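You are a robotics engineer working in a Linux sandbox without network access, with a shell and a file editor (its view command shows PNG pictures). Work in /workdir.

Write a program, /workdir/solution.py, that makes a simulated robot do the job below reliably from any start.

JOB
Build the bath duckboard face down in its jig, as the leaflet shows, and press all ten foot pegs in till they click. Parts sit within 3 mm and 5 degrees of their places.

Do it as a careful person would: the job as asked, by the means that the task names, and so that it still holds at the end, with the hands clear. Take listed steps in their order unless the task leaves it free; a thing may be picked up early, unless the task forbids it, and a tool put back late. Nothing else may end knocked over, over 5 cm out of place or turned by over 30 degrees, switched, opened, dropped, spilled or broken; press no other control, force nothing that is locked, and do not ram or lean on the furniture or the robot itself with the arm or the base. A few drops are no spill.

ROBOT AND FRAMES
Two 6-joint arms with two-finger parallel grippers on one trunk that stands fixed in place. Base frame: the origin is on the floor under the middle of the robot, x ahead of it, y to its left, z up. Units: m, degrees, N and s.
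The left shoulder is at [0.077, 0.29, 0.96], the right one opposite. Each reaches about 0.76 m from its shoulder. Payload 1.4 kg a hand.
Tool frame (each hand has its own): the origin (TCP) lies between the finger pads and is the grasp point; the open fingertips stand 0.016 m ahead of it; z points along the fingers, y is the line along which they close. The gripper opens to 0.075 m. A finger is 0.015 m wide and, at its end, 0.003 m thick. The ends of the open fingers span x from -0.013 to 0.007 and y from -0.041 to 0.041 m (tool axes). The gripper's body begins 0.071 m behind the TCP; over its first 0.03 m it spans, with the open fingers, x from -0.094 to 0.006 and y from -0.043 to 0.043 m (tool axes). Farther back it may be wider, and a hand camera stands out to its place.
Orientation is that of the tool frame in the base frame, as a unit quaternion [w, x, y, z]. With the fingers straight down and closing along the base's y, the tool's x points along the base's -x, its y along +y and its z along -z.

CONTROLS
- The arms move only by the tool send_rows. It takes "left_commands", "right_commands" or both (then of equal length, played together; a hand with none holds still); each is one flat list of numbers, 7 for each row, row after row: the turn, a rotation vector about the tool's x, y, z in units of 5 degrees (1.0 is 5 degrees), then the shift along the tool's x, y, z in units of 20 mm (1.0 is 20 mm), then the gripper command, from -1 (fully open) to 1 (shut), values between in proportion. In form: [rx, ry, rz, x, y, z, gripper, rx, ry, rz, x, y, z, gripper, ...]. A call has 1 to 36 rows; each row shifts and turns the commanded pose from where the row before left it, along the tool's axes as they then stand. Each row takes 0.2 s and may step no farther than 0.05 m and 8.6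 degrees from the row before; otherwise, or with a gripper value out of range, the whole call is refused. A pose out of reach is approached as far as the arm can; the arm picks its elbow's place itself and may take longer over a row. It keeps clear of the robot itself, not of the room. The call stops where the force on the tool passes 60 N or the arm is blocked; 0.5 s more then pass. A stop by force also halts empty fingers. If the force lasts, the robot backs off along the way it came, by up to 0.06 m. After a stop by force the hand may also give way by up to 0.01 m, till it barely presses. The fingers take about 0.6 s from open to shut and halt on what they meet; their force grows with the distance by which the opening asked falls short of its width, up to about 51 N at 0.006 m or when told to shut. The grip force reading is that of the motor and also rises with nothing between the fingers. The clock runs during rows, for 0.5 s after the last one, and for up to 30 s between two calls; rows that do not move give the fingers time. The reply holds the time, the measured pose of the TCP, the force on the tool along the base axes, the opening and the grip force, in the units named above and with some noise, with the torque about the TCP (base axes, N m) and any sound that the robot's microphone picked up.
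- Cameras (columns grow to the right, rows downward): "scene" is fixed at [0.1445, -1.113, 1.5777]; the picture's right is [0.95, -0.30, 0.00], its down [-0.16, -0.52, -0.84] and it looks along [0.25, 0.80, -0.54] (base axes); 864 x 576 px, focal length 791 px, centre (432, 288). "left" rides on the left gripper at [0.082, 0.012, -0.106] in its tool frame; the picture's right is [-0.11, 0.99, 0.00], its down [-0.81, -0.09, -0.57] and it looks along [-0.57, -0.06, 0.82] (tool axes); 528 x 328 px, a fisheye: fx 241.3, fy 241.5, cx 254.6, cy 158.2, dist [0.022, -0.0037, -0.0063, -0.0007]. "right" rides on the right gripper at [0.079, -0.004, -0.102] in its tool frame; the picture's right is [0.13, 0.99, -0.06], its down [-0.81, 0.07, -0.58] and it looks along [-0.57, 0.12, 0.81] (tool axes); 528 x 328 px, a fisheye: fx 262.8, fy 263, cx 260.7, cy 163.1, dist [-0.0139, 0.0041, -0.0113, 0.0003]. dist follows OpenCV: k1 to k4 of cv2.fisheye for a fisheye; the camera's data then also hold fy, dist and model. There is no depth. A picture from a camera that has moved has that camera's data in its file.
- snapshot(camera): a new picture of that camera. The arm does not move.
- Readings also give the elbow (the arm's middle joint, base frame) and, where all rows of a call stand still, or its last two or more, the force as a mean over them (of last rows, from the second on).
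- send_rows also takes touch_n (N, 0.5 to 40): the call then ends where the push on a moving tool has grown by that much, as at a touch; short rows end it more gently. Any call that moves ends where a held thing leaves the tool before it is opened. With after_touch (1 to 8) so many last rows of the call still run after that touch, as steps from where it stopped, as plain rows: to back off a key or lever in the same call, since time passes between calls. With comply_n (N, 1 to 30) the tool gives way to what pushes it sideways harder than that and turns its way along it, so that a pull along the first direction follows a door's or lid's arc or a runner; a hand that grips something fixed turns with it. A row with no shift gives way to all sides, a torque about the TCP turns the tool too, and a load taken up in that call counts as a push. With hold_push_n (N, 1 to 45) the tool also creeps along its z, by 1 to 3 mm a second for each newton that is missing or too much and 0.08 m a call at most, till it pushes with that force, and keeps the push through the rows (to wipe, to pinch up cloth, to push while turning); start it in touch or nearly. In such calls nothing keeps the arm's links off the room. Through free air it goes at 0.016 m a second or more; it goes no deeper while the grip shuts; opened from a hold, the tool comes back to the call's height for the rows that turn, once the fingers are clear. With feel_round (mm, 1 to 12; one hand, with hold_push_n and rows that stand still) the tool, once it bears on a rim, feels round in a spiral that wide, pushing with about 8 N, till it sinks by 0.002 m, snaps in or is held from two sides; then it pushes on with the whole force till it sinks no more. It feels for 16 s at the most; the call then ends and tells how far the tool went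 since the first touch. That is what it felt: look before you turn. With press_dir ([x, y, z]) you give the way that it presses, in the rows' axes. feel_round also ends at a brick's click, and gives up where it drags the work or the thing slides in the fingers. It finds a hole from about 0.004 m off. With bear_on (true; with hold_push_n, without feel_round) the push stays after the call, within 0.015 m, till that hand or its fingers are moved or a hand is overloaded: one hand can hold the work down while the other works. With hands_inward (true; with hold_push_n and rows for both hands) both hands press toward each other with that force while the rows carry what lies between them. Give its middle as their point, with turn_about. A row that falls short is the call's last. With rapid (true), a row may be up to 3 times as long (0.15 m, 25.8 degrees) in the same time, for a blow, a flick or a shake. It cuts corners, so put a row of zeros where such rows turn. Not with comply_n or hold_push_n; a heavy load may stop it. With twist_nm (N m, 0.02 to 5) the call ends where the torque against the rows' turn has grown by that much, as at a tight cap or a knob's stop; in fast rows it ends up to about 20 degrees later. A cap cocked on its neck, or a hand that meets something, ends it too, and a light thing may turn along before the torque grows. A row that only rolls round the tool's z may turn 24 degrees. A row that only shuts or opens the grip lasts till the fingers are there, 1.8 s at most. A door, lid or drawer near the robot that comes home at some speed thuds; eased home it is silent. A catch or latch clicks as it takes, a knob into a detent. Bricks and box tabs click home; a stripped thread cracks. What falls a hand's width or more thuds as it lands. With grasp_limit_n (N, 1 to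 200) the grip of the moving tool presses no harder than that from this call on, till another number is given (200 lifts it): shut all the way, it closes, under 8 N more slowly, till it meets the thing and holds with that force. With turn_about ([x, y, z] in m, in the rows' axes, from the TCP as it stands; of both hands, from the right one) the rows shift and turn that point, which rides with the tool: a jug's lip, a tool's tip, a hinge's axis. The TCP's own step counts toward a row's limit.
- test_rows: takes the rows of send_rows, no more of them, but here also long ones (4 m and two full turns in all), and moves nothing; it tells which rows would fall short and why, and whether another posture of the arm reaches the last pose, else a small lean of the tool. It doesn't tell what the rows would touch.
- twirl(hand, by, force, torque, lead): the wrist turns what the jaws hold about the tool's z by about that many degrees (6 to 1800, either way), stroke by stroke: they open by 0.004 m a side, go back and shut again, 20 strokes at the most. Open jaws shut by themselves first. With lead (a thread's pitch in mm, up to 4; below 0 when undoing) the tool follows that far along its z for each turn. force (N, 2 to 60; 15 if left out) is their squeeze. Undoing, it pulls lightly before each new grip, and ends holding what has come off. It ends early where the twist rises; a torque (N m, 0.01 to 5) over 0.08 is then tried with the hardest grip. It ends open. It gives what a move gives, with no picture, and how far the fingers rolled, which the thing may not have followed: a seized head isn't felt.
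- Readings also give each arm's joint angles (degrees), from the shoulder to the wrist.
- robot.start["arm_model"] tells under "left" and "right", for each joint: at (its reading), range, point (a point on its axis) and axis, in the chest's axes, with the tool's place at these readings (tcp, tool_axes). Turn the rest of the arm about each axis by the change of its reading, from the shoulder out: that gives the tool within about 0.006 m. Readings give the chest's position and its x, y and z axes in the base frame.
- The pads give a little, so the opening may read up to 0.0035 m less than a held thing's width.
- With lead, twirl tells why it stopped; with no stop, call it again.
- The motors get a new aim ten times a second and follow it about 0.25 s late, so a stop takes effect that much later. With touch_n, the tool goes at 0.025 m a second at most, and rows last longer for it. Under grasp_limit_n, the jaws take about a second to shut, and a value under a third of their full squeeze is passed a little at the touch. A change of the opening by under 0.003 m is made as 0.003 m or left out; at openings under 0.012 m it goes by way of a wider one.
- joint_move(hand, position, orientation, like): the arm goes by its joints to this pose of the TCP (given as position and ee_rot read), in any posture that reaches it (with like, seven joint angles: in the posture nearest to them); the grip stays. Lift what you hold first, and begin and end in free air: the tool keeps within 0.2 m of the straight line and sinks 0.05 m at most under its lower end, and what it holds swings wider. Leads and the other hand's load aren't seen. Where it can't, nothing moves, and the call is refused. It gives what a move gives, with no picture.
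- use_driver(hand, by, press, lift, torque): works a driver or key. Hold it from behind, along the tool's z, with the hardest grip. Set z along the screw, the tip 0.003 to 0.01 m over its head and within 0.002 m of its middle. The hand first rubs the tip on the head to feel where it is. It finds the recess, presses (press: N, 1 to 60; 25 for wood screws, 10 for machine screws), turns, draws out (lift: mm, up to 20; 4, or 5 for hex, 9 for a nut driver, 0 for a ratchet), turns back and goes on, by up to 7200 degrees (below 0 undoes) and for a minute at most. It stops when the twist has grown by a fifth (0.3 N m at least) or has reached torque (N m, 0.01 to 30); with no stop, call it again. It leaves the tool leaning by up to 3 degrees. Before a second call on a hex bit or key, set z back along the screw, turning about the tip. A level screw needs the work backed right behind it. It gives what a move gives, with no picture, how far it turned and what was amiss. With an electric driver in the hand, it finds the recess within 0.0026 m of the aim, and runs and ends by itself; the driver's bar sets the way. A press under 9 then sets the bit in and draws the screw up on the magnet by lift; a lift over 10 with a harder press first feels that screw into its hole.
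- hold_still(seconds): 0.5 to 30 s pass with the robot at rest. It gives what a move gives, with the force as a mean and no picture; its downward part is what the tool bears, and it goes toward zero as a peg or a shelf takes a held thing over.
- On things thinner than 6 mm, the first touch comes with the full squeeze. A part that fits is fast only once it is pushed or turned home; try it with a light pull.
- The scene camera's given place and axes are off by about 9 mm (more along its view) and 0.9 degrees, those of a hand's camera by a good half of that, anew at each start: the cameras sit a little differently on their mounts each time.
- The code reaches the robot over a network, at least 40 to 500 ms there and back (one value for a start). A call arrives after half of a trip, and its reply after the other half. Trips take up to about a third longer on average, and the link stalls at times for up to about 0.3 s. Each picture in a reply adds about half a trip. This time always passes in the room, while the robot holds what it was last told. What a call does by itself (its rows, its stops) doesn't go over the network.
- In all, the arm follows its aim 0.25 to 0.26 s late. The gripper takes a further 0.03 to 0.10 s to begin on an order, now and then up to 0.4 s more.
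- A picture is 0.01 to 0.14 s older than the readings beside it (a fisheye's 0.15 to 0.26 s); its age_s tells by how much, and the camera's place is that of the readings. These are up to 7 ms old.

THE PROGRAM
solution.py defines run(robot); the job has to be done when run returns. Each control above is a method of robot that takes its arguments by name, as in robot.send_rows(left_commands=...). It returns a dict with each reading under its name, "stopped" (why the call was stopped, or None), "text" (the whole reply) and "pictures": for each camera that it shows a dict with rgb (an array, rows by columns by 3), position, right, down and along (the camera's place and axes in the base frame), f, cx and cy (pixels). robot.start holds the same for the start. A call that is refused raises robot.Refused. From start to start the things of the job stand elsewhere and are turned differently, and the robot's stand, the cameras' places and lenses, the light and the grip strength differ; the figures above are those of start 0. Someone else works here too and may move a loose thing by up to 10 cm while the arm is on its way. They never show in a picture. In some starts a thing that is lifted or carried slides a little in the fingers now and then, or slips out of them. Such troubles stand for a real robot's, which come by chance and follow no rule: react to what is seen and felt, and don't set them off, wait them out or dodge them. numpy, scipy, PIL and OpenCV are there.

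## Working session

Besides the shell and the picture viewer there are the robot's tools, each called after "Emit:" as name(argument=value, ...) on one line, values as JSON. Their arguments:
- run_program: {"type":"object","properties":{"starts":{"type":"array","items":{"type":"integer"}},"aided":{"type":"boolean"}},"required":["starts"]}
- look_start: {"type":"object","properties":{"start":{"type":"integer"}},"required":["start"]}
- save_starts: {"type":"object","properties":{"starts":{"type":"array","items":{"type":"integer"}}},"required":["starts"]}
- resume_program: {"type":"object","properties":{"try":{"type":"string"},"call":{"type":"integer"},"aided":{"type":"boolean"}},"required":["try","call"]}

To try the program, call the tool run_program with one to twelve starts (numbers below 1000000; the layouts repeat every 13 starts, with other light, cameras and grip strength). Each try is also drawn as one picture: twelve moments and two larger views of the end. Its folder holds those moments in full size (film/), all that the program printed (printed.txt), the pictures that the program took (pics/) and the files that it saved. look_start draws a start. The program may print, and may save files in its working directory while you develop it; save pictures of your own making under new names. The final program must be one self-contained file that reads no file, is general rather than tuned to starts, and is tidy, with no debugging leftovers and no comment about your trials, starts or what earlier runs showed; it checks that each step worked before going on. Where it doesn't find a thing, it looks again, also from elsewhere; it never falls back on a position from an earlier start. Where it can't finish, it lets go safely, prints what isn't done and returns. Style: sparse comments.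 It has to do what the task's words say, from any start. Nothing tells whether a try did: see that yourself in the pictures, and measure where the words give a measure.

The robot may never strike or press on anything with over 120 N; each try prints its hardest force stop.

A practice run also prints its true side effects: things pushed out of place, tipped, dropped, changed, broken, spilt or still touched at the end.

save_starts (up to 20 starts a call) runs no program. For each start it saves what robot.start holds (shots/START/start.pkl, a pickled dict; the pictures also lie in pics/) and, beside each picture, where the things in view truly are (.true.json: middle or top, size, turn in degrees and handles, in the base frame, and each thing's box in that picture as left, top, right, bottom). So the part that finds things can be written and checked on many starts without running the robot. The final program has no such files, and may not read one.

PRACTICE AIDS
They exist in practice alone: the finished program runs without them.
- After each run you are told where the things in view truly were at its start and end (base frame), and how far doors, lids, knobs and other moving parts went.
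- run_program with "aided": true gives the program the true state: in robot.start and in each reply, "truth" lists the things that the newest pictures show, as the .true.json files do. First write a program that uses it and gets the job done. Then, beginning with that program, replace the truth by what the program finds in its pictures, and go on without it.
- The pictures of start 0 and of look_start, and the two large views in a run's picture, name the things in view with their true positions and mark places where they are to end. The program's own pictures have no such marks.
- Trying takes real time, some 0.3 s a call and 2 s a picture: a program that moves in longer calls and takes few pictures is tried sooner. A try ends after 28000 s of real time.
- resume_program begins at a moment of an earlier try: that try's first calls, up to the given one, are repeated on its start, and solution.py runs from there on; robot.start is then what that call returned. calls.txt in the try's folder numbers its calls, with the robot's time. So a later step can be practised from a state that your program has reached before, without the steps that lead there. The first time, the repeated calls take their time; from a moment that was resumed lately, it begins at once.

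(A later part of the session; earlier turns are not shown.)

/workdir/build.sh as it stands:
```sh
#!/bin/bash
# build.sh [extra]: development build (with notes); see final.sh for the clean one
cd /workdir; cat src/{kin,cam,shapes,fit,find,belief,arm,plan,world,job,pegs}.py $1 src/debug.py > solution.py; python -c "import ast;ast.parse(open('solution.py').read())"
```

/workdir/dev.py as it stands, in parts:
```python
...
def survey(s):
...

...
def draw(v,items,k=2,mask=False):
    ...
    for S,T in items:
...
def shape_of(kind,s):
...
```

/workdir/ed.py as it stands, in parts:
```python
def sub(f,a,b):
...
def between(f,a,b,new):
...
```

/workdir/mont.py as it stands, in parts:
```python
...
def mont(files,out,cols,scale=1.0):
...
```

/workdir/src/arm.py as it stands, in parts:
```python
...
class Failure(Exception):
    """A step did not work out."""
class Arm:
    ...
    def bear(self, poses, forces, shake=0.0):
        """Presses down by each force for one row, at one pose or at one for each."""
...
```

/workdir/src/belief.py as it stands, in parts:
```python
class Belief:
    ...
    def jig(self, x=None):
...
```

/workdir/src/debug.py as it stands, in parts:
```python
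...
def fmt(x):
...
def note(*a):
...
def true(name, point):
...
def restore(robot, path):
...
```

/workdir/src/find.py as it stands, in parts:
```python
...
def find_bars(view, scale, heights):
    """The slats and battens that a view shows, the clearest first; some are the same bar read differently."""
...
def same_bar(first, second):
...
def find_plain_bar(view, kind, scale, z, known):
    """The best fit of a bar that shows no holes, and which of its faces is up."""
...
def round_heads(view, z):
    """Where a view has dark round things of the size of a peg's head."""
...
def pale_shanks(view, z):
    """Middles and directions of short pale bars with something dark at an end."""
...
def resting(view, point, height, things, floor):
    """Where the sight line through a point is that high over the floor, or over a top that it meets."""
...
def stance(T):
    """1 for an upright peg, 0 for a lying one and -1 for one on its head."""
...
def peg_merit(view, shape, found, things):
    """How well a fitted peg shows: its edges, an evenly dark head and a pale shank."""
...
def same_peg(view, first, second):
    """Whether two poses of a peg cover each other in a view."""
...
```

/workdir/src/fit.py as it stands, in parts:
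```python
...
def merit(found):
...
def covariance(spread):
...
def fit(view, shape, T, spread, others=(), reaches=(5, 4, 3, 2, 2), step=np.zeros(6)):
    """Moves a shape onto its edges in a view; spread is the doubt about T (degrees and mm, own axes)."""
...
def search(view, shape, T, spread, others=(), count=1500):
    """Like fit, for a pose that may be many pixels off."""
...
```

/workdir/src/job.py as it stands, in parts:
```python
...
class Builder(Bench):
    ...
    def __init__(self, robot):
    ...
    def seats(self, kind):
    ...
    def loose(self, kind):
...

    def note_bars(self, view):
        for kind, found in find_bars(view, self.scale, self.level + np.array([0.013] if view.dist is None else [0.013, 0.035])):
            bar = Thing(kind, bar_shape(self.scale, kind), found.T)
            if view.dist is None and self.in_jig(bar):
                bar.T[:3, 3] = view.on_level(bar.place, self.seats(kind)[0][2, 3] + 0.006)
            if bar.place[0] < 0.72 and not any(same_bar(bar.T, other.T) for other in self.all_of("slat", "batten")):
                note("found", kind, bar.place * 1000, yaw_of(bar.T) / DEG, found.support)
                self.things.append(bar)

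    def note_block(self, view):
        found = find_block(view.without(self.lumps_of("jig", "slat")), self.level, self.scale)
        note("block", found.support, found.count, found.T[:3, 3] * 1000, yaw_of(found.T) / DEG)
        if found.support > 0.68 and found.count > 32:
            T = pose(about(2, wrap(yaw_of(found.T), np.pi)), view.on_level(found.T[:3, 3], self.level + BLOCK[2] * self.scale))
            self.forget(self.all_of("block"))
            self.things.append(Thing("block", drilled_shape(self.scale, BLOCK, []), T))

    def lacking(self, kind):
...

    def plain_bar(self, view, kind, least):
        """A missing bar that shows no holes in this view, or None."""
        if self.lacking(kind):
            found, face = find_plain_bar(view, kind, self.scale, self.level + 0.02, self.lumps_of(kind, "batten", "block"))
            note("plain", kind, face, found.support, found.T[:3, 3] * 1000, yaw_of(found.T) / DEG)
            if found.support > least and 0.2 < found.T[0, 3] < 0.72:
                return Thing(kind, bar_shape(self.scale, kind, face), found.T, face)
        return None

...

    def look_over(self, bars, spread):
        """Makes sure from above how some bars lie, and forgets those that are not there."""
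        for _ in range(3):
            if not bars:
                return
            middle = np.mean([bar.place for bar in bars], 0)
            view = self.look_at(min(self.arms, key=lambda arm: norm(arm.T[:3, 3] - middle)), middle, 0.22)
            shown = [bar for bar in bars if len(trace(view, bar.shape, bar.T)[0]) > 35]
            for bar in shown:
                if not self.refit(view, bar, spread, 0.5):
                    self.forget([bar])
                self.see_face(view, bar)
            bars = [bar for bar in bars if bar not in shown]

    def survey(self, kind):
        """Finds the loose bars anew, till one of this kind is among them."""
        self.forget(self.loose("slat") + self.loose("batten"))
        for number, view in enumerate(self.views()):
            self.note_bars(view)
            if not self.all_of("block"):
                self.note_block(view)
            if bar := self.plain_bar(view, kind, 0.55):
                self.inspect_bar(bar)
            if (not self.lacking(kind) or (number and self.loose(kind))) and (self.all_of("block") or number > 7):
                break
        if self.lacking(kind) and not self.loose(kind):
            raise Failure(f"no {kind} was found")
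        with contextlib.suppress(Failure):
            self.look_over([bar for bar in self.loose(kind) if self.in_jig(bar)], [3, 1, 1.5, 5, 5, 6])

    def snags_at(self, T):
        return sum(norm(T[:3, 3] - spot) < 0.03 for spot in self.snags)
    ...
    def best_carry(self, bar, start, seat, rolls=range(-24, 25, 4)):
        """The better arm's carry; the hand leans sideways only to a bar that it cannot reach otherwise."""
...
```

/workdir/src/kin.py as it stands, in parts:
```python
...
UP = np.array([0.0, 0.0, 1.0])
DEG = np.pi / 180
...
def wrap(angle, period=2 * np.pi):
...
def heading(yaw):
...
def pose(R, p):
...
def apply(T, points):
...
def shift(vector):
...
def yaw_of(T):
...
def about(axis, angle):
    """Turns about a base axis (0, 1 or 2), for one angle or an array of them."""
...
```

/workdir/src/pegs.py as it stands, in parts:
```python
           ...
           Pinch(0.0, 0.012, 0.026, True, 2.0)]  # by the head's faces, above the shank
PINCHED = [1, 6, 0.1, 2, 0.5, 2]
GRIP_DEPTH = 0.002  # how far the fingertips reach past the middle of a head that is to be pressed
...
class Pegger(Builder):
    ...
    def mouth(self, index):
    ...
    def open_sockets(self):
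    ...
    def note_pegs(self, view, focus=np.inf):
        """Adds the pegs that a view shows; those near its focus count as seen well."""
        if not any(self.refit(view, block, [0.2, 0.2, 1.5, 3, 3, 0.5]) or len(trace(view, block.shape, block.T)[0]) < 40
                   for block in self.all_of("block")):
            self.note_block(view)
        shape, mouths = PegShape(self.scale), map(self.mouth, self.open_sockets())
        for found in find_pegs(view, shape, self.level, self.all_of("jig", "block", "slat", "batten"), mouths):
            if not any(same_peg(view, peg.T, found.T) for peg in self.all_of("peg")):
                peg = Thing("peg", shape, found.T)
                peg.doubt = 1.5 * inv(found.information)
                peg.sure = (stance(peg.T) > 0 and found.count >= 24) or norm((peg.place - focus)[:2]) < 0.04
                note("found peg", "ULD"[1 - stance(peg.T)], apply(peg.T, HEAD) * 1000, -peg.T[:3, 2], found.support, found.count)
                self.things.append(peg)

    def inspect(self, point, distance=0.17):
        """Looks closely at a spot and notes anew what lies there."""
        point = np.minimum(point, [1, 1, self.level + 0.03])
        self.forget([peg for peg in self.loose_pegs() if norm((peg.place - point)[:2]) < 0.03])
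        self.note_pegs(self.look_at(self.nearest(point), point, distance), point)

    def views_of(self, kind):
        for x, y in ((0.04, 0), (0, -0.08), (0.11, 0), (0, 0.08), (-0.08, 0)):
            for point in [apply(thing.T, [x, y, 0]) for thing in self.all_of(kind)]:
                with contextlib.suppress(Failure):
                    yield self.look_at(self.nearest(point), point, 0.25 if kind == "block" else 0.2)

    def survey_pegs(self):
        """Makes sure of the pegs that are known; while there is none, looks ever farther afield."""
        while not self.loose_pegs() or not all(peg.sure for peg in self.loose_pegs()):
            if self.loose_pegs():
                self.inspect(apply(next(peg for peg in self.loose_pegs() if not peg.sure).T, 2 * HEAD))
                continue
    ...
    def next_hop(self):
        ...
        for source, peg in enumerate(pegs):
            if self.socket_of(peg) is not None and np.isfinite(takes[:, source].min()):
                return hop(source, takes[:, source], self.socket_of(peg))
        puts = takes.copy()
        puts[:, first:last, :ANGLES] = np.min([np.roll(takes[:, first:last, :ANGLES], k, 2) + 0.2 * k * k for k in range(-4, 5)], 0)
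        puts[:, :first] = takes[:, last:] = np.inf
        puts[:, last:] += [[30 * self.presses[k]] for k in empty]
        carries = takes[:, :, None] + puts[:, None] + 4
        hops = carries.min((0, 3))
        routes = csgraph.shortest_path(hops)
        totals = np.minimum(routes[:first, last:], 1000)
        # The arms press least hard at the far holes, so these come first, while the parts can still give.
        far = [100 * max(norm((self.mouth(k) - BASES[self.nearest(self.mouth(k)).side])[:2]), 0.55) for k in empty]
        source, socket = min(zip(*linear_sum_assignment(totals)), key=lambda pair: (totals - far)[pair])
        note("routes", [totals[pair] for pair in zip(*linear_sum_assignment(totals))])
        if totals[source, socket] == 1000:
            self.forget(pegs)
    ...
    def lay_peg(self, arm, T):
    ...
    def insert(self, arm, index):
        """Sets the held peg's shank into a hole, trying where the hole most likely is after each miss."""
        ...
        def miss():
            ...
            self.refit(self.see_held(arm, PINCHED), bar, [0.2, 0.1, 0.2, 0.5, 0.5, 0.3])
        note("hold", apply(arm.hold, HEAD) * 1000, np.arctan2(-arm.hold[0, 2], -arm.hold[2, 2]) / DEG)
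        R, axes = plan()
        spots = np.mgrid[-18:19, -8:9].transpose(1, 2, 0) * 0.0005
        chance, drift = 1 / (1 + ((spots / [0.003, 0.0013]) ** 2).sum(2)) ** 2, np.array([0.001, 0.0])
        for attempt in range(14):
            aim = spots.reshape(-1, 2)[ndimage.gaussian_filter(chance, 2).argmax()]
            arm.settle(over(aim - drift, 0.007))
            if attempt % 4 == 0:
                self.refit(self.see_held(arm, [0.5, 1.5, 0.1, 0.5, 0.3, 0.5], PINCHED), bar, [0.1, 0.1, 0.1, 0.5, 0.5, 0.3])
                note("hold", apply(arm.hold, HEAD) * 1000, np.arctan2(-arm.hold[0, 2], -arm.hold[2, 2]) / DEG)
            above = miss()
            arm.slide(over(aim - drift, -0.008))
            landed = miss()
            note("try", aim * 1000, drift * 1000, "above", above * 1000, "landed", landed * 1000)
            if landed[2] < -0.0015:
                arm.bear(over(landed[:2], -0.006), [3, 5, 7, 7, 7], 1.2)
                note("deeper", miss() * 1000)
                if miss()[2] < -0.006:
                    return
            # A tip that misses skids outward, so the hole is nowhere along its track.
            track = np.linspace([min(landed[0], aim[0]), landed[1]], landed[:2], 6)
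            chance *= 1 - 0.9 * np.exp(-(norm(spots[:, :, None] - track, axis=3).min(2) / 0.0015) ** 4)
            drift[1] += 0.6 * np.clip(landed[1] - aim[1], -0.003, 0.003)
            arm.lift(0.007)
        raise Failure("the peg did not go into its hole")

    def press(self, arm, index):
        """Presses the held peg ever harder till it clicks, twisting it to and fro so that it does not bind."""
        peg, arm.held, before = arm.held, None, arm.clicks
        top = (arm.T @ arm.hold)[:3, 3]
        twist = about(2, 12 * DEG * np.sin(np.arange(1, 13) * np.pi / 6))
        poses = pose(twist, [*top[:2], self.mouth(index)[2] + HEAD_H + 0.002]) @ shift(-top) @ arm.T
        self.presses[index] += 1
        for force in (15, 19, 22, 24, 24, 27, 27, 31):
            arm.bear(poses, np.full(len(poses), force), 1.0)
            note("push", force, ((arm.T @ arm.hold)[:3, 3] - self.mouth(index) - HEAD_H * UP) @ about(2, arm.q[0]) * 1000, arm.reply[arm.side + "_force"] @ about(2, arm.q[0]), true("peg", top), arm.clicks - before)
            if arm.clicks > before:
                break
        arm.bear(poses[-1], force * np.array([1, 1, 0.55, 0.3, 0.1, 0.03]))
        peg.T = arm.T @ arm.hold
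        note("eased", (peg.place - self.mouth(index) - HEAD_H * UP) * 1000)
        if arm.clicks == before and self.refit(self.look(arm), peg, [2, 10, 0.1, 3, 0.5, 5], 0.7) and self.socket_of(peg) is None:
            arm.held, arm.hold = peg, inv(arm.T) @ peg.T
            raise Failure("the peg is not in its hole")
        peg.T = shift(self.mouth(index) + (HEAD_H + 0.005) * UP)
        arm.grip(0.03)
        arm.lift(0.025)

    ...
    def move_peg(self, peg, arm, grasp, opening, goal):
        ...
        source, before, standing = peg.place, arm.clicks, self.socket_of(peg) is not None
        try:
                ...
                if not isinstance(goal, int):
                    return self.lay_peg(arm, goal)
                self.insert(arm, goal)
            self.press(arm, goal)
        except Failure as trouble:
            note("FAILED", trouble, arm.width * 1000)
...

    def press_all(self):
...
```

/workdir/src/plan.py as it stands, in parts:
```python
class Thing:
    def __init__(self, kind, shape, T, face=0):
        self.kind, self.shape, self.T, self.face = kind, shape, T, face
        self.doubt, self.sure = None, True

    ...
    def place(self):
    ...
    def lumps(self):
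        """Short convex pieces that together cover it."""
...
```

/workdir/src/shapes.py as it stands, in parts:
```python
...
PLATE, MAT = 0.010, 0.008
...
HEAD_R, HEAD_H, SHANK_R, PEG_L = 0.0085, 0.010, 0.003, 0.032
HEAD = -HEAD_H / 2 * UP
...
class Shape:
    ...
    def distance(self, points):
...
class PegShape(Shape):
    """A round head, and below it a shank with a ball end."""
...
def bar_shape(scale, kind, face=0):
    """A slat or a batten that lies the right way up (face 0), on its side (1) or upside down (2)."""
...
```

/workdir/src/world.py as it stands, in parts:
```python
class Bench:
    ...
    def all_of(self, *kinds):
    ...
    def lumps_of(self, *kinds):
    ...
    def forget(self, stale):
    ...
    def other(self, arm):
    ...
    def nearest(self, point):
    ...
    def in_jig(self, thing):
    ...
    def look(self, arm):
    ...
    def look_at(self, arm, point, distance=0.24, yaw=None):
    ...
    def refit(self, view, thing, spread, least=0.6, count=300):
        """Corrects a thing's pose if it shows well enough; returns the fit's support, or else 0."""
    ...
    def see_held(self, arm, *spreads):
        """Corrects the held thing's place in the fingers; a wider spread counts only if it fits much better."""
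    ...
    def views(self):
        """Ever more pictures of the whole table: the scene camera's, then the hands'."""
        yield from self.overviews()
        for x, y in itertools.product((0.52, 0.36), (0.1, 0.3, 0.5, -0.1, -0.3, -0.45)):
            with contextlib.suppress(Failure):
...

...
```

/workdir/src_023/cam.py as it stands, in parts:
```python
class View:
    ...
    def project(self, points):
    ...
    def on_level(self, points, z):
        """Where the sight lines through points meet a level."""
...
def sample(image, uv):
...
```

```bash
cd /workdir
cat > e1.py <<'E'
from ed import *
sub('pegs','PINCHED = [1, 6, 0.1, 2, 0.5, 2]','PINCHED, PIVOTED = [1, 2.2, 0.1, 2, 0.5, 2], [2, 10, 0.1, 3, 0.5, 5]')
sub('pegs','''            if attempt % 4 == 0:
                self.refit(self.see_held(arm, [0.5, 1.5, 0.1, 0.5, 0.3, 0.5], PINCHED), bar, [0.1, 0.1, 0.1, 0.5, 0.5, 0.3])
''','''            if attempt % 4 == 0:
                view = self.see_held(arm, [0.5, 1.5, 0.1, 0.5, 0.3, 0.5], PIVOTED if attempt else PINCHED)
                self.refit(view, bar, [0.1, 0.1, 0.1, 0.5, 0.5, 0.3])
''')
sub('pegs','''                if miss()[2] < -0.006:''','''                if miss()[2] < -0.007:''')
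between('pegs','''        for force in (15, 19, 22, 24, 24, 27, 27, 31):''','''        peg.T = arm.T @ arm.hold
        note("eased"''','''        with contextlib.suppress(Failure):
            for force in (15, 19, 22, 24, 24, 27, 27, 31):
                arm.bear(poses, np.full(len(poses), force), 1.0)
                note("push", force, ((arm.T @ arm.hold)[:3, 3] - self.mouth(index) - HEAD_H * UP) @ about(2, arm.q[0]) * 1000, arm.reply[arm.side + "_force"] @ about(2, arm.q[0]), true("peg", top), arm.clicks - before)
                if arm.clicks > before:
                    break
            arm.bear(poses[-1], force * np.array([1, 1, 0.55, 0.3, 0.1, 0.03]))
''')
sub('pegs','self.refit(self.look(arm), peg, [2, 10, 0.1, 3, 0.5, 5], 0.7)','self.refit(self.look(arm), peg, PIVOTED, 0.7)')
sub('pegs','''                    return self.lay_peg(arm, goal)
                self.insert(arm, goal)''','''                    return self.lay_peg(arm, goal)
                if not 0.011 < arm.width < 0.02:
                    raise Failure("the peg is not held by its head")
                self.insert(arm, goal)''')
sub('pegs','''        hops = carries.min((0, 3))''','''        carries[:, [k for k, peg in enumerate(pegs) if self.in_jig(peg)], last:] = np.inf
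        hops = carries.min((0, 3))''')
E
python e1.py; cat ed.py; grep -n "eased" -B14 -A8 src/pegs.py | cut -c1-150
```

```text
def sub(f,a,b):
    f='/workdir/src/'+f+'.py'; s=open(f).read()
    if s.count(a)!=1: return print('!! SUB',f,s.count(a),a[:70])
    open(f,'w').write(s.replace(a,b))
def between(f,a,b,new):
    f='/workdir/src/'+f+'.py'; s=open(f).read()
    if s.count(a)!=1 or (b and b not in s[s.index(a)+len(a):]): open('/tmp/failed_edit.txt','w').write(new); return print('!! BETWEEN (text in /tmp/failed_edit.txt)',f,s.count(a),a[:70])
    i=s.index(a); j=s.index(b,i+len(a)) if b else len(s); open(f,'w').write(s[:i]+new+s[j:])
287-        """Presses the held peg ever harder till it clicks, twisting it to and fro so that it does not bind."""
288-        peg, arm.held, before = arm.held, None, arm.clicks
289-        top = (arm.T @ arm.hold)[:3, 3]
290-        twist = about(2, 12 * DEG * np.sin(np.arange(1, 13) * np.pi / 6))
291-        poses = pose(twist, [*top[:2], self.mouth(index)[2] + HEAD_H + 0.002]) @ shift(-top) @ arm.T
292-        self.presses[index] += 1
293-        with contextlib.suppress(Failure):
294-            for force in (15, 19, 22, 24, 24, 27, 27, 31):
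295-                arm.bear(poses, np.full(len(poses), force), 1.0)
296-                note("push", force, ((arm.T @ arm.hold)[:3, 3] - self.mouth(index) - HEAD_H * UP) @ about(2, arm.q[0]) * 1000, arm.reply[arm.side 
297-                if arm.clicks > before:
298-                    break
299-            arm.bear(poses[-1], force * np.array([1, 1, 0.55, 0.3, 0.1, 0.03]))
300-        peg.T = arm.T @ arm.hold
301:        note("eased", (peg.place - self.mouth(index) - HEAD_H * UP) * 1000)
302-        if arm.clicks == before and self.refit(self.look(arm), peg, PIVOTED, 0.7) and self.socket_of(peg) is None:
303-            arm.held, arm.hold = peg, inv(arm.T) @ peg.T
304-            raise Failure("the peg is not in its hole")
305-        peg.T = shift(self.mouth(index) + (HEAD_H + 0.005) * UP)
306-        arm.grip(0.03)
307-        arm.lift(0.025)
308-
309-    def release_peg(self, arm, peg):
```

```bash
cd /workdir && cat > e2.py <<'E'
from ed import *
between('find','''def resting(view''','''def stance(T)''','''def resting(view, point, height, things, floor):
    """Where the sight line through a point is that high over the floor, or over a top that it meets."""
    spots = [(view.on_level(point, thing.place[2] + height), thing) for thing in things]
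    return [view.on_level(point, floor + height)] + [
        spot for spot, thing in spots if thing.shape.distance(apply(inv(thing.T), spot - height * UP)) < 0.003]


def lying(head, yaw, scale, slope=0.0):
    """Pose of a peg on its side, with its head at a point and its tip toward a heading and down a slope."""
    R = about(2, yaw) @ about(1, slope - np.pi / 2)
    return pose(R, head - scale * R @ HEAD)


''')
between('find','''def find_pegs(view''','''def same_peg(''','''def things_near(things, point, reach):
    return [thing for thing in things if thing.shape.distance(apply(inv(thing.T), point)) < reach]


def usual_pegs(view, s, level, things, mouths):
    """Guesses, each with its spread, at pegs that stand in a hole or at the block, lie about or stand on their heads."""
    for mouth in mouths:
        yield shift(mouth + (HEAD_H + 0.007) * UP), [3, 3, 0.1, 1.2, 1.2, 5]
    for point, yaw in pale_shanks(view, level + 0.008):
        for middle, way in itertools.product(resting(view, point, s * HEAD_R, things, level - MAT / 3), (yaw, yaw + np.pi)):
            yield lying(middle - 0.016 * s * heading(way), way, s), [8, 6, 0.1, 3, 3, 3]
    for top in round_heads(view, level + 0.004 + s * (PEG_L - HEAD_H / 2)) - s * HEAD:
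        if any(thing.kind == "block" and thing.shape.distance(apply(inv(thing.T), top) * [1, 1, 0]) < 0.008 for thing in things):
            yield shift(top), [2, 2, 0.1, 3, 3, 1]
    for point in round_heads(view, level + 0.01):
        for middle in resting(view, point, s * HEAD_H / 2, things, level - MAT / 3):
            yield pose(about(0, np.pi), middle + s * HEAD), [2, 2, 0.1, 3, 3, 3]


def leaning_pegs(view, s, level, things):
    """Guesses at pegs that have fallen among the parts in the jig."""
    for point in round_heads(view, level + 0.038):
        for head in resting(view, point, s * HEAD_R, [thing for thing in things if thing.kind != "block"], level)[1:]:
            for yaw, slope in itertools.product(range(0, 360, 30), (-20, 15, 45)):
                T = lying(head, yaw * DEG, s, slope * DEG)
                if not any(things_near(things, apply(T, k * HEAD), -0.001) for k in (1, 3, 5)):
                    yield T, [10, 10, 0.1, 2, 2, 2]


def find_pegs(view, shape, guesses, things, known):
    """The fits of those guesses that the view bears out and that are no known peg."""
    def new(T):
        return 0.19 < T[0, 3] < 0.77 and not any(same_peg(view, other.T, T) for other in known + kept)

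    rated, kept = [], []
    for T, spread in guesses:
        near = things_near(things, T[:3, 3], 0.08)
        if new(T) and peg_merit(view, shape, fit(view, shape, T, spread, near, (4, 3, 2)), near) > 0.4:
            found = search(view, shape, T, spread, near, 200)
            rated.append(found._replace(support=peg_merit(view, shape, found, near), information=found.information + inv(covariance(spread))))
    for found in sorted(rated, key=lambda found: -found.support * merit(found)):
        if found.support > np.interp(norm((found.T - view.T)[:3, 3]), [0.22, 0.36], [0.63, 0.75]) and new(found.T):
            kept.append(found)
    return kept


''')
E
cp -r src src_bak10; python e2.py; cat > t62.py <<'E'
from dev import *
import time
K=kept(sys.argv[1]); ims=[]
for a in sys.argv[2:]:
  for i in (range(int(a.split(':')[0]),min(len(K),int(a.split(':')[1])+1)) if ':' in a else [int(a)]):
    v,th,s,level,arms=K[i]
    things=[Thing(k,shape_of(k,s),T) for k,T in th if k!='peg']; known=[Thing(k,None,T) for k,T in th if k=='peg']
    t=time.time(); G=list(leaning_pegs(v,s,level,things)); F=find_pegs(v,PegShape(s),G,things,known)
    print(i,len(G),round(time.time()-t,1),[(fmt(apply(f.T,HEAD)*1000),fmt(-f.T[:3,2]),round(f.support,2),f.count) for f in F])
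    for f in F:
        im=draw(v,[(PegShape(s),f.T)],4); u=(v.project(f.T[:3,3])*4).astype(int); im=np.pad(im,((150,150),(150,150),(0,0)))[u[1]:u[1]+300,u[0]:u[0]+300].copy(); cv2.putText(im,str(i),(4,20),0,.7,(0,255,0),2); ims.append(im)
if ims: mont(ims,'v/a.png',6)
E
python t62.py 045_start132 78 107 126:150
```

```text
78 919 6.5 [('[598.8 -147.6 774.9]', '[0.96 -0.11 0.24]', np.float64(0.82), 31), ('[610.3 -66.0 774.6]', '[0.97 -0.10 0.24]', np.float64(0.75), 36), ('[495.1 -54.5 775.6]', '[0.93 -0.18 -0.33]', np.float64(0.71), 34), ('[580.4 1.1 777.2]', '[0.99 -0.15 0.06]', np.float64(0.65), 39), ('[615.2 -31.6 775.1]', '[-0.96 0.12 -0.24]', np.float64(0.67), 30), ('[514.2 -189.6 776.0]', '[-0.94 0.21 0.28]', np.float64(0.65), 30), ('[499.7 3.5 762.5]', '[0.03 -0.93 0.37]', np.float64(0.65), 22)]
107 705 6.1 [('[480.3 -42.2 789.9]', '[-0.32 -0.71 -0.63]', np.float64(0.83), 45), ('[527.7 -59.3 776.4]', '[-0.97 0.11 -0.22]', np.float64(0.72), 43), ('[495.5 -13.5 777.5]', '[0.99 -0.13 -0.01]', np.float64(0.69), 34), ('[440.0 -132.3 775.0]', '[0.01 0.49 -0.87]', np.float64(0.68), 30), ('[566.6 -59.3 776.6]', '[0.93 -0.12 0.34]', np.float64(0.75), 24), ('[577.5 -24.8 762.4]', '[-0.09 0.93 0.35]', np.float64(0.72), 21), ('[535.7 -19.3 763.1]', '[0.00 0.92 0.39]', np.float64(0.75), 18)]
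126 664 11.2 [('[481.0 -42.0 789.3]', '[-0.79 -0.28 -0.55]', np.float64(0.91), 51), ('[515.8 -133.6 778.6]', '[0.92 -0.22 0.31]', np.float64(0.8), 48), ('[573.5 -17.2 775.7]', '[-0.94 0.20 -0.30]', np.float64(0.84), 41), ('[533.5 -11.6 776.2]', '[-0.96 0.13 -0.25]', np.float64(0.77), 46), ('[438.2 -130.4 763.2]', '[-0.51 0.83 0.22]', np.float64(0.82), 33)]
127 633 11.0 [('[481.4 -42.4 789.0]', '[-0.30 -0.46 -0.83]', np.float64(0.94), 45), ('[516.4 -134.6 774.9]', '[-0.94 0.19 -0.28]', np.float64(0.82), 45), ('[572.2 -17.2 779.7]', '[0.91 -0.22 0.36]', np.float64(0.78), 47), ('[646.0 4.1 762.7]', '[-0.29 -0.84 0.45]', np.float64(0.78), 36), ('[437.9 -130.7 763.2]', '[-0.47 0.87 0.16]', np.float64(0.82), 32)]
128 1238 9.1 [('[612.4 -32.9 775.2]', '[-0.96 0.07 -0.26]', np.float64(0.81), 30), ('[480.3 -132.2 775.4]', '[0.96 -0.09 -0.25]', np.float64(0.71), 36), ('[473.2 -181.7 775.4]', '[0.97 -0.08 -0.23]', np.float64(0.7), 30), ('[607.0 -65.9 776.0]', '[0.93 -0.08 0.36]', np.float64(0.69), 29), ('[518.5 -146.4 773.4]', '[0.99 -0.08 0.06]', np.float64(0.66), 27)]
129 723 4.8 [('[610.5 -69.1 763.5]', '[-0.08 -0.98 -0.20]', np.float64(0.81), 29), ('[648.0 -74.5 775.2]', '[-0.94 0.01 0.35]', np.float64(0.73), 33), ('[595.5 -155.8 763.2]', '[0.10 0.90 0.42]', np.float64(0.67), 20)]
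130 1149 8.7 [('[480.6 -42.1 789.2]', '[-0.30 -0.51 -0.80]', np.float64(1.0), 32), ('[613.2 -24.8 775.5]', '[-0.95 0.17 -0.26]', np.float64(0.86), 42), ('[596.1 -141.9 777.1]', '[0.92 -0.08 0.37]', np.float64(0.68), 41), ('[634.5 -158.3 773.8]', '[-0.94 0.33 0.11]', np.float64(0.71), 37), ('[550.4 -215.0 761.0]', '[-0.37 0.80 0.46]', np.float64(0.77), 23)]
131 1055 6.9 [('[488.2 -52.0 775.5]', '[0.99 -0.08 0.15]', np.float64(0.82), 41), ('[480.8 -41.3 787.9]', '[-0.30 -0.56 -0.77]', np.float64(0.77), 43), ('[514.6 -145.8 775.7]', '[0.93 -0.06 0.35]', np.float64(0.81), 25), ('[646.2 -69.6 773.3]', '[-0.98 -0.03 0.18]', np.float64(0.73), 30), ('[532.7 -19.7 774.7]', '[-0.96 0.10 -0.27]', np.float64(0.64), 23)]
132 540 3.2 [('[589.1 -192.8 775.6]', '[-0.96 0.11 -0.26]', np.float64(0.78), 38), ('[630.1 -195.0 776.0]', '[-0.09 -1.00 0.00]', np.float64(0.75), 33), ('[594.6 -157.1 775.2]', '[-0.96 0.07 -0.27]', np.float64(0.73), 27), ('[479.4 -139.5 775.5]', '[0.96 -0.16 -0.23]', np.float64(0.68), 26)]
133 648 11.2 [('[481.3 -42.5 789.0]', '[-0.30 -0.46 -0.83]', np.float64(0.94), 45), ('[595.5 -146.1 775.6]', '[-0.95 0.11 -0.29]', np.float64(0.87), 47), ('[515.1 -136.6 779.4]', '[0.95 -0.10 0.29]', np.float64(0.8), 48), ('[437.8 -130.6 763.1]', '[-0.48 0.86 0.18]', np.float64(0.78), 31)]
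134 661 13.2 [('[481.0 -41.7 790.7]', '[-0.02 -1.00 -0.05]', np.float64(0.89), 50), ('[476.8 -128.5 775.8]', '[0.99 -0.07 0.16]', np.float64(0.84), 47), ('[515.9 -136.2 776.5]', '[0.93 -0.15 0.34]', np.float64(0.8), 47), ('[533.4 -11.7 776.2]', '[-0.96 0.12 -0.24]', np.float64(0.77), 46), ('[573.0 -18.4 776.2]', '[-0.95 0.15 -0.27]', np.float64(0.8), 41), ('[437.9 -130.6 763.2]', '[-0.49 0.85 0.21]', np.float64(0.78), 31)]
135 1273 15.6 [('[480.6 -41.5 789.6]', '[-0.85 -0.44 -0.28]', np.float64(0.95), 40), ('[556.9 -137.2 777.0]', '[0.98 -0.05 0.21]', np.float64(0.78), 47), ('[612.6 -25.9 775.6]', '[-0.94 0.18 -0.28]', np.float64(0.84), 41), ('[635.5 -160.5 776.7]', '[-0.96 0.16 -0.21]', np.float64(0.8), 44), ('[573.6 -18.1 777.9]', '[0.98 -0.14 0.14]', np.float64(0.79), 44), ('[595.1 -156.1 775.1]', '[-0.94 0.01 -0.34]', np.float64(0.8), 40), ('[653.3 -37.9 775.9]', '[-0.98 0.06 -0.20]', np.float64(0.77), 36), ('[494.8 -16.6 776.4]', '[1.00 -0.09 -0.01]', np.float64(0.73), 36), ('[606.7 -71.1 774.6]', '[-0.94 0.15 -0.30]', np.float64(0.78), 29), ('[516.6 -142.5 762.4]', '[0.04 0.85 0.53]', np.float64(0.83), 24)]
136 76 2.4 [('[649.5 -27.4 773.1]', '[0.83 0.23 -0.51]', np.float64(0.8), 35)]
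137 0 0.1 []
138 732 8.1 [('[606.9 -67.3 777.9]', '[0.96 -0.11 0.27]', np.float64(0.92), 47), ('[612.3 -33.9 775.2]', '[0.93 -0.22 0.29]', np.float64(0.88), 38), ('[555.0 -149.0 777.0]', '[-0.94 0.31 -0.13]', np.float64(0.78), 45), ('[595.5 -152.1 775.7]', '[-0.96 0.18 -0.23]', np.float64(0.77), 46), ('[589.7 -191.3 775.9]', '[-0.97 0.12 -0.23]', np.float64(0.8), 36), ('[634.0 -166.4 775.1]', '[-0.95 -0.01 0.30]', np.float64(0.77), 30), ('[648.7 -69.0 775.9]', '[0.37 -0.66 -0.65]', np.float64(0.74), 29)]
139 433 4.6 [('[605.7 -78.0 779.2]', '[0.97 -0.13 0.22]', np.float64(0.82), 49), ('[589.4 -194.4 779.9]', '[0.97 -0.15 0.20]', np.float64(0.81), 47), ('[609.7 -35.7 791.0]', '[-0.99 0.04 -0.13]', np.float64(0.94), 31), ('[630.9 -197.2 775.2]', '[-0.97 0.18 -0.17]', np.float64(0.74), 34)]
140 0 0.1 []
141 857 10.3 [('[481.0 -42.7 788.6]', '[-0.31 -0.53 -0.79]', np.float64(0.94), 47), ('[513.7 -134.6 775.0]', '[0.89 -0.18 0.42]', np.float64(0.8), 45), ('[608.1 -30.9 775.7]', '[0.87 -0.04 0.49]', np.float64(0.79), 41)]
142 0 0.1 []
143 0 0.1 []
144 754 8.5 [('[480.3 -42.7 788.8]', '[-0.65 -0.64 0.40]', np.float64(0.86), 48), ('[562.8 -63.0 778.0]', '[0.76 -0.12 0.64]', np.float64(0.83), 43), ('[526.1 -55.4 776.2]', '[0.84 -0.21 0.50]', np.float64(0.79), 38), ('[646.0 -70.8 774.9]', '[-0.18 -0.97 -0.19]', np.float64(0.79), 37), ('[568.7 -26.5 776.1]', '[0.81 -0.33 0.49]', np.float64(0.8), 35), ('[531.0 -18.9 775.5]', '[0.94 -0.12 0.33]', np.float64(0.78), 35), ('[633.4 -164.1 774.1]', '[0.12 0.97 -0.19]', np.float64(0.77), 33), ('[459.1 9.8 762.1]', '[0.40 0.92 0.04]', np.float64(0.78), 28), ('[431.9 -188.9 762.6]', '[-0.47 0.29 -0.83]', np.float64(0.73), 19)]
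145 623 7.3 [('[628.0 -196.0 775.7]', '[-0.17 -0.97 -0.19]', np.float64(0.88), 44), ('[584.4 -199.5 776.8]', '[0.73 -0.14 0.67]', np.float64(0.78), 47), ('[475.4 -135.5 775.1]', '[-0.97 0.07 -0.22]', np.float64(0.88), 35), ('[646.4 -74.4 775.9]', '[-0.18 -0.95 -0.24]', np.float64(0.76), 42), ('[513.5 -142.9 774.2]', '[0.90 -0.34 0.26]', np.float64(0.8), 35)]
146 0 0.1 []
147 0 0.1 []
148 0 0.1 []
149 0 0.1 []
150 101 1.9 [('[629.2 -197.1 776.0]', '[-0.18 -0.96 -0.23]', np.float64(0.75), 39)]
```

```bash
cd /workdir && cat > e3.py <<'E'
from ed import *
between('find','''def leaning_pegs(''','''def find_pegs(''','''def leaning_pegs(view, s, level, things):
    """Guesses at pegs that have fallen on the slats or battens with their tips down."""
    ring = about(2, np.arange(16) * np.pi / 8)[:, 0]
    for point in round_heads(view, level + 0.04):
        for head in resting(view, point, s * HEAD_R, [thing for thing in things if thing.kind in ("slat", "batten")], level)[1:]:
            inside, outside = (np.log(sample(view.rgb, view.project(head + radius * ring)).mean(1) + 10) for radius in (0.0062, 0.014))
            if np.ptp(inside) < 0.6 * (np.percentile(outside, 70) - inside.mean()):
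                for T in (lying(head, yaw * DEG, s, 60 * DEG) for yaw in range(0, 360, 30)):
                    if not any(things_near(things, apply(T, k * HEAD), -0.001) for k in (1, 3, 5)):
                        yield T, [8, 8, 0.1, 2, 2, 2]


''')
E
python e3.py; sed -i 's/round(f.support,2)/round(float(f.support),2)/' t62.py; python t62.py 045_start132 78 106 107 126:150
```

```text
78 0 0.1 []
106 6 0.1 []
107 0 0.1 []
126 12 0.7 [('[481.2 -41.9 789.7]', '[-0.37 -0.35 -0.86]', 0.95, 40)]
127 12 0.7 [('[480.8 -41.6 789.9]', '[-0.57 -0.08 -0.82]', 0.97, 38)]
128 1 0.1 []
129 2 0.1 []
130 9 0.4 [('[480.9 -40.9 790.3]', '[-0.43 -0.39 -0.81]', 1.0, 32)]
131 5 0.3 []
132 3 0.1 []
133 6 0.3 [('[483.2 -50.3 776.2]', '[0.33 -0.50 -0.80]', 0.91, 20)]
134 6 0.3 [('[483.2 -50.3 776.2]', '[0.33 -0.49 -0.80]', 0.91, 20)]
135 10 0.6 [('[480.5 -42.0 789.2]', '[-0.30 -0.42 -0.86]', 1.0, 36)]
136 0 0.1 []
137 0 0.1 []
138 3 0.1 []
139 0 0.1 []
140 0 0.1 []
141 0 0.1 []
142 0 0.1 []
143 0 0.1 []
144 0 0.1 []
145 0 0.1 []
146 0 0.1 []
147 0 0.1 []
148 0 0.1 []
149 0 0.1 []
150 0 0.1 []
```

```bash
cd /workdir && cat > t63.py <<'E'
from dev import *
K=kept('045_start132'); ring = about(2, np.arange(16) * np.pi / 8)[:, 0]; P=np.array([.4805,-.042,.7895])
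for i in (106,107,126,128,129,130,131,132,133,135,138,141,144):
    v,th,s,level,arms=K[i]; things=[Thing(k,shape_of(k,s),T) for k,T in th if k in('slat','batten')]; known=[T for k,T in th if k=='peg']
    tr,fa=[],[]
    for p in round_heads(v,level+0.04):
        for head in resting(v,p,s*HEAD_R,things,level)[1:]:
            if any(same_peg(v,T,shift(head-HEAD)) for T in known): continue
            r=[]
            for rad in (0.0062,0.0055):
                inside, outside = (np.log(sample(v.rgb, v.project(head + radius * ring)).mean(1) + 10) for radius in (rad, 0.014))
                r.append(np.ptp(inside)/(np.percentile(outside, 70) - inside.mean()))
            (tr if norm((v.on_level(p,P[2])-P))<0.007 else fa).append(r)
    print(i,np.round(tr,2).tolist(),'false',np.sort(np.array(fa)[:,0])[:4].round(2),np.sort(np.array(fa)[:,1])[:4].round(2),len(fa),len(round_heads(v,level+0.04)))
E
python t63.py
```

```text
106 [[0.7300000190734863, 0.6399999856948853], [0.5899999737739563, 0.5099999904632568]] false [1.2  1.22 1.47 1.83] [0.87 1.12 1.37 1.54] 14 60
107 [[0.6200000047683716, 0.6000000238418579], [0.6700000166893005, 0.5899999737739563]] false [1.36 1.97 2.16 2.16] [1.2  1.75 1.78 1.79] 17 56
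126 [[0.5899999737739563, 0.44999998807907104], [0.5600000023841858, 0.41999998688697815]] false [1.14 2.4  2.4  2.63] [1.12 2.13 2.28 2.29] 6 60
128 [] false [1.58 1.83 1.86 1.98] [1.33 1.63 1.77 1.8 ] 21 58
129 [] false [1.75 2.06 2.23 2.24] [1.59 1.62 1.76 1.89] 10 60
130 [[0.4300000071525574, 0.23999999463558197], [0.30000001192092896, 0.1599999964237213]] false [0.47 1.05 1.23 1.39] [0.22 0.72 1.04 1.22] 20 54
131 [[0.5199999809265137, 0.6399999856948853], [0.6399999856948853, 0.6700000166893005]] false [0.99 1.04 1.62 1.73] [0.99 1.04 1.48 1.55] 22 60
132 [] false [1.91 1.98 2.01 2.1 ] [1.58 1.68 1.71 1.82] 6 60
133 [[0.6100000143051147, 0.4300000071525574], [0.5899999737739563, 0.4000000059604645]] false [0.88 2.36 2.39 2.39] [0.95 1.89 2.08 2.28] 6 60
135 [[0.20000000298023224, 0.15000000596046448], [0.18000000715255737, 0.11999999731779099]] false [1.31 1.32 1.34 1.36] [1.17 1.18 1.19 1.3 ] 22 60
138 [] false [1.73 1.93 2.02 2.08] [1.52 1.63 1.71 1.74] 10 60
141 [[0.7300000190734863, 0.699999988079071], [0.7200000286102295, 0.6600000262260437]] false [1.31 1.4  1.44 1.64] [1.1  1.21 1.41 1.42] 16 60
144 [[0.6399999856948853, 0.6299999952316284], [0.6399999856948853, 0.6200000047683716]] false [1.56 1.58 1.61 1.78] [1.2  1.25 1.32 1.34] 13 60
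```

```bash
cd /workdir && cat > e4.py <<'E'
from ed import *
sub('find','if np.ptp(inside) < 0.6 * (','if np.ptp(inside) < 0.82 * (')
between('pegs','''        shape, mouths = PegShape(self.scale)''','''    def inspect(self''','''        shape, things = PegShape(self.scale), self.all_of("jig", "block", "slat", "batten")
        guesses = [*usual_pegs(view, self.scale, self.level, things, map(self.mouth, self.open_sockets())),
                   *(leaning_pegs(view, self.scale, self.level, things) if self.sweep else ())]
        for found in find_pegs(view, shape, guesses, things, self.all_of("peg")):
            peg = Thing("peg", shape, found.T)
            peg.doubt = 1.5 * inv(found.information)
            peg.sure = (stance(peg.T) > 0 and found.count >= 24 and not self.in_jig(peg)) or norm((peg.place - focus)[:2]) < 0.04
            note("found peg", "ULD"[1 - stance(peg.T)], apply(peg.T, HEAD) * 1000, -peg.T[:3, 2], found.support, found.count)
            self.things.append(peg)

''')
between('job','''    def plain_bar(self''','''    def look_over(self''','''    def plain_bar(self, view, kind, least, tried=()):
        """A missing bar that shows no holes in this view and lies where none of the tried ones does, or None."""
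        if self.lacking(kind):
            known = self.lumps_of(kind, "batten", "block") + [lump for bar in tried for lump in bar.lumps()]
            found, face = find_plain_bar(view, kind, self.scale, self.level + 0.02, known)
            note("plain", kind, face, found.support, found.T[:3, 3] * 1000, yaw_of(found.T) / DEG)
            if found.support > least and 0.2 < found.T[0, 3] < 0.72:
                return Thing(kind, bar_shape(self.scale, kind, face), found.T, face, found.support)
        return None

    def inspect_bar(self, bar):
        """Looks down on what seems to be a bar; notes those with holes, and returns one without or None."""
        with contextlib.suppress(Failure):
            view = self.look_at(self.nearest(bar.place), bar.place, 0.27, wrap(yaw_of(bar.T) + np.pi / 2, np.pi))
            self.note_bars(view)
            return self.plain_bar(view, bar.kind, 0.72)

''')
between('job','''    def survey(self, kind):''','''        if self.lacking(kind) and not self.loose(kind):''','''    def survey(self, kind):
        """Finds the loose bars anew. One that shows no holes counts only if too few others turn up anywhere."""
        self.forget(self.loose("slat") + self.loose("batten"))
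        hints, suspects = [], []
        for number, view in enumerate(self.views()):
            self.note_bars(view)
            if not self.all_of("block"):
                self.note_block(view)
            if hint := self.plain_bar(view, kind, 0.55, hints):
                hints.append(hint)
                suspects += filter(None, [self.inspect_bar(hint)])
            if not self.lacking(kind) and (self.all_of("block") or number > 8):
                break
        for bar in sorted(suspects, key=lambda bar: 0.05 * self.snags_at(bar.T) - bar.support):
            if self.lacking(kind) and np.isfinite(self.best_carry(bar, bar.T, bar.T, [0]).cost):
                self.add_bar(bar)
''')
between('job','''    def note_bars(self''','''    def note_block(self''','''    def add_bar(self, bar):
        if bar.place[0] < 0.72 and not any(same_bar(bar.T, other.T) for other in self.all_of("slat", "batten")):
            note("found", bar.kind, bar.place * 1000, yaw_of(bar.T) / DEG, bar.face, bar.support)
            self.things.append(bar)

    def note_bars(self, view):
        for kind, found in find_bars(view, self.scale, self.level + np.array([0.013] if view.dist is None else [0.013, 0.035])):
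            bar = Thing(kind, bar_shape(self.scale, kind), found.T)
            if view.dist is None and self.in_jig(bar):
                bar.T[:3, 3] = view.on_level(bar.place, self.seats(kind)[0][2, 3] + 0.006)
            self.add_bar(bar)

''')
sub('plan','''    def __init__(self, kind, shape, T, face=0):
        self.kind, self.shape, self.T, self.face = kind, shape, T, face''','''    def __init__(self, kind, shape, T, face=0, support=1.0):
        self.kind, self.shape, self.T, self.face, self.support = kind, shape, T, face, support''')
sub('world','(0.1, 0.3, 0.5, -0.1, -0.3, -0.45)','(0.1, 0.3, 0.5, 0.65, -0.1, -0.3, -0.45)')
E
python e4.py; cat > t64.py <<'E'
from dev import *
import re
ims=[];n=0
for r in sorted(glob.glob('runs/045_*')+glob.glob('runs/036_*')):
    K=kept(r[5:])
    for i in range(len(K)):
        v,th,s,level,arms=K[i]
        if not any(k=='peg' for k,T in th) or (r.endswith('132') and i>104 and i not in (107,131,141)): continue
        things=[Thing(k,shape_of(k,s),T) for k,T in th if k!='peg']; known=[Thing(k,None,T) for k,T in th if k=='peg']
        F=find_pegs(v,PegShape(s),leaning_pegs(v,s,level,things),things,known); n+=1
        if F: print(r,i,[(fmt(apply(f.T,HEAD)*1000),fmt(-f.T[:3,2]),round(float(f.support),2),f.count) for f in F])
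print(n)
E
timeout 560 python t64.py | tail -30
```

```text
runs/036_start119 88 [('[457.2 -40.7 775.6]', '[-0.25 -0.37 -0.89]', 0.66, 23)]
runs/036_start119 89 [('[498.7 -47.8 774.3]', '[-0.17 -0.55 -0.82]', 0.69, 20)]
runs/036_start120 100 [('[467.9 59.1 777.5]', '[0.19 -0.47 -0.86]', 0.83, 20)]
runs/045_start132 90 [('[641.0 -79.7 778.9]', '[0.43 -0.21 -0.88]', 0.76, 32), ('[443.0 -165.5 775.8]', '[-0.26 -0.45 -0.85]', 0.73, 22)]
runs/045_start132 96 [('[623.3 -203.4 779.1]', '[0.49 0.03 -0.87]', 0.77, 30)]
runs/045_start132 107 [('[480.3 -42.4 789.1]', '[-0.20 -0.25 -0.95]', 0.94, 34)]
runs/045_start132 141 [('[480.3 -42.1 789.8]', '[0.08 -0.51 -0.86]', 0.97, 35)]
runs/045_start137 81 [('[590.3 41.8 791.6]', '[0.35 0.17 -0.92]', 0.76, 22)]
runs/045_start137 84 [('[591.1 40.5 791.6]', '[-0.36 0.15 -0.92]', 0.84, 31)]
runs/045_start137 87 [('[592.1 41.3 791.1]', '[-0.36 0.18 -0.92]', 0.86, 31)]
runs/045_start137 93 [('[582.5 37.9 794.3]', '[0.24 0.30 -0.92]', 0.76, 34)]
runs/045_start137 106 [('[476.6 45.0 793.2]', '[0.04 -0.03 -1.00]', 0.87, 33)]
runs/045_start137 110 [('[611.4 16.5 789.7]', '[0.40 -0.16 -0.90]', 0.96, 23), ('[612.5 16.8 791.8]', '[-0.45 -0.30 -0.84]', 0.79, 23)]
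runs/045_start137 119 [('[582.9 40.2 796.0]', '[-0.05 0.29 -0.96]', 0.85, 46)]
runs/045_start139 90 [('[675.7 62.5 766.7]', '[-0.36 -0.05 -0.93]', 0.76, 19)]
runs/045_start139 101 [('[604.4 -26.9 775.7]', '[0.28 -0.18 -0.94]', 0.86, 30)]
runs/045_start142 98 [('[611.6 50.2 783.1]', '[0.03 -0.28 -0.96]', 0.91, 30)]
runs/045_start143 78 [('[630.4 19.4 797.7]', '[-0.35 -0.03 -0.93]', 0.77, 34)]
runs/045_start144 89 [('[596.8 44.6 770.4]', '[-0.54 -0.10 -0.84]', 0.68, 21)]
runs/045_start144 90 [('[624.9 -53.2 780.6]', '[-0.09 0.05 -0.99]', 0.76, 29)]
runs/045_start144 91 [('[600.9 8.2 769.3]', '[-0.55 -0.11 -0.83]', 0.72, 18)]
runs/045_start144 92 [('[657.7 2.0 769.0]', '[-0.36 0.01 -0.93]', 0.68, 25)]
runs/045_start144 100 [('[599.5 26.9 769.7]', '[-0.35 0.18 -0.92]', 0.83, 25)]
runs/045_start144 108 [('[598.5 51.3 769.3]', '[-0.51 -0.12 -0.85]', 0.76, 19)]
runs/045_start144 109 [('[598.8 46.7 769.1]', '[-0.46 -0.14 -0.88]', 0.73, 19)]
runs/045_start144 110 [('[482.1 -1.7 769.0]', '[-0.47 -0.16 -0.87]', 0.75, 18)]
runs/045_start144 111 [('[599.4 48.0 769.4]', '[-0.48 -0.16 -0.86]', 0.68, 28)]
runs/045_start144 112 [('[598.7 43.7 769.7]', '[-0.52 -0.13 -0.85]', 0.66, 21)]
runs/045_start144 121 [('[478.9 -13.6 769.0]', '[-0.42 0.18 -0.89]', 0.71, 25)]
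744
```

```bash
cd /workdir && cat src/x11.py src/x22.py; sed -n '525,531p' runs/045_start132/calls.txt | cut -c1-120;  sed -n '115,120p' runs/045_start140/calls.txt | cut -c1-120
```

```text
def run(robot):
    job = restore(robot, '/workdir/runs/014_start6/batten.pkl')
    job.__class__ = Pegger
    job.home, job.sweep, job.setbacks = {}, None, 0
    job.survey_pegs()
    up = [p for p in job.loose_pegs() if stance(p.T)]
    loose = job.loose_pegs
    job.loose_pegs = lambda: [p for p in loose() if p not in up[1:]]
    job.sweep = iter([])
    global checkpoint
    checkpoint = lambda *a: 0
    job.press_all()


def run(robot):
    robot.start = dict(robot.hold_still(seconds=0.5))
    robot.start["pictures"] = {c: robot.snapshot(camera=c)["pictures"][c] for c in ("scene", "left", "right")}
    job = Pegger(robot)
    for arm in job.arms:
        arm.resync()
    job.seek_jig()
    job.calibrate(job.arms[0])
    job.lay_all("slat")
525 1565.3 s send_rows
526 1566.5 s send_rows
527 1568.1 s send_rows
528 1575.3 s send_rows
529 1583.1 s send_rows
530 1583.2 s snapshot
531 1587.8 s send_rows
115 359.1 s send_rows
116 361.9 s send_rows
117 361.9 s snapshot
118 369.2 s send_rows
119 369.3 s snapshot
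120 378.4 s send_rows
```

```bash
cd /workdir && cat > src/x23.py <<'E'


def run(robot):
    job = restore(robot, '/workdir/runs/045_start132/peg9.pkl')
    job.press_all()
    print(job.clicked)
E
./build.sh src/x23.py
```

```text
(no output)
```

Emit:
resume_program(try="045_start132", call=527)

```text
start 132: the program ran to its end; ended at 1736 s after 56 calls; force stops 0; side effects: the hand isn't clear of db foot9; picture: runs/046_start132/film.png
truly, at the start (base frame, m): duckboard jig middle [0.552, -0.106, 0.76], turned -98.0 degrees; cypress slat middle [0.556, 0.065, 0.752], turned 166.0 degrees; cypress slat middle [0.572, 0.126, 0.752], turned 164.0 degrees; cypress slat middle [0.6, 0.182, 0.752], turned -15.0 degrees; cypress slat middle [0.618, 0.235, 0.752], turned 167.0 degrees; cypress slat middle [0.623, 0.284, 0.752], turned 166.0 degrees; notched batten middle [0.409, -0.242, 0.754], turned -118.0 degrees; notched batten middle [0.464, -0.326, 0.754], turned 76.0 degrees; foot peg middle [0.362, -0.361, 0.764], turned 61.0 degrees; foot peg middle [0.351, -0.404, 0.764], turned -104.0 degrees; foot peg middle [0.32, -0.444, 0.764], turned 119.0 degrees; foot peg middle [0.405, -0.371, 0.764], turned 71.0 degrees; foot peg middle [0.394, -0.415, 0.764], turned -19.0 degrees; foot peg middle [0.383, -0.459, 0.764], turned 108.0 degrees; foot peg middle [0.435, -0.513, 0.753], turned -73.0 degrees; foot peg middle [0.41, -0.543, 0.746], turned -137.0 degrees
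truly, at the end (base frame, m): duckboard jig middle [0.55, -0.105, 0.76], turned -98.0 degrees; cypress slat middle [0.629, -0.116, 0.761], turned -98.0 degrees; cypress slat middle [0.59, -0.11, 0.761], turned 82.0 degrees; cypress slat middle [0.51, -0.099, 0.761], turned -98.0 degrees; cypress slat middle [0.47, -0.094, 0.761], turned 82.0 degrees; cypress slat middle [0.55, -0.105, 0.761], turned 82.0 degrees; notched batten middle [0.558, -0.043, 0.773], turned -98.0 degrees; notched batten middle [0.541, -0.167, 0.773], turned 82.0 degrees; foot peg middle [0.501, -0.161, 0.776], turned 94.0 degrees; foot peg middle [0.558, -0.043, 0.776], turned -54.0 degrees; foot peg middle [0.461, -0.156, 0.776], turned 153.0 degrees; foot peg middle [0.518, -0.038, 0.776], turned 117.0 degrees; foot peg middle [0.581, -0.172, 0.776], turned 16.0 degrees; foot peg middle [0.541, -0.167, 0.776], turned 147.0 degrees; foot peg middle [0.598, -0.049, 0.776], turned 138.0 degrees; foot peg middle [0.621, -0.178, 0.776], turned 161.0 degrees
10
```

```bash
cd /workdir && python sm.py 046 132; grep -E "found|hold|laid" runs/046_start132/notes.txt | cut -c1-130; ./build.sh src/main.py
```

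```text
== 132 
 c26 p11 Ur t35 l0 o32>lay-by w14 | c40 p13 Lr t-30 l0 o32>4 w14 x1 snap15 z-1.0
c23 t1636 p10 found peg U [481.2 -42.0 789.7] [-0.34 -0.35 -0.87] 0.95 39
c26 t1648 p11 found peg U [480.4 -41.9 788.7] [-0.19 -0.30 -0.93] 0.81 29
c32 t1671 p12 hold [3.5 0.00 14.6] 62.34
c35 t1681 p12 laid [-0.78 0.32 0.60] [289.2 -79.9 745.9] [0.00 -1.00 0.00]
c40 t1690 p13 found peg L [291.2 -86.6 747.8] [0.00 -0.98 -0.19] 0.92 55
c45 t1710 p14 hold [6.5 0.00 12.4] 47.36
c48 t1719 p15 hold [5.8 0.03 12.5] 47.34
c50 t1723 p16 hold [5.8 0.06 12.5] 47.27
```

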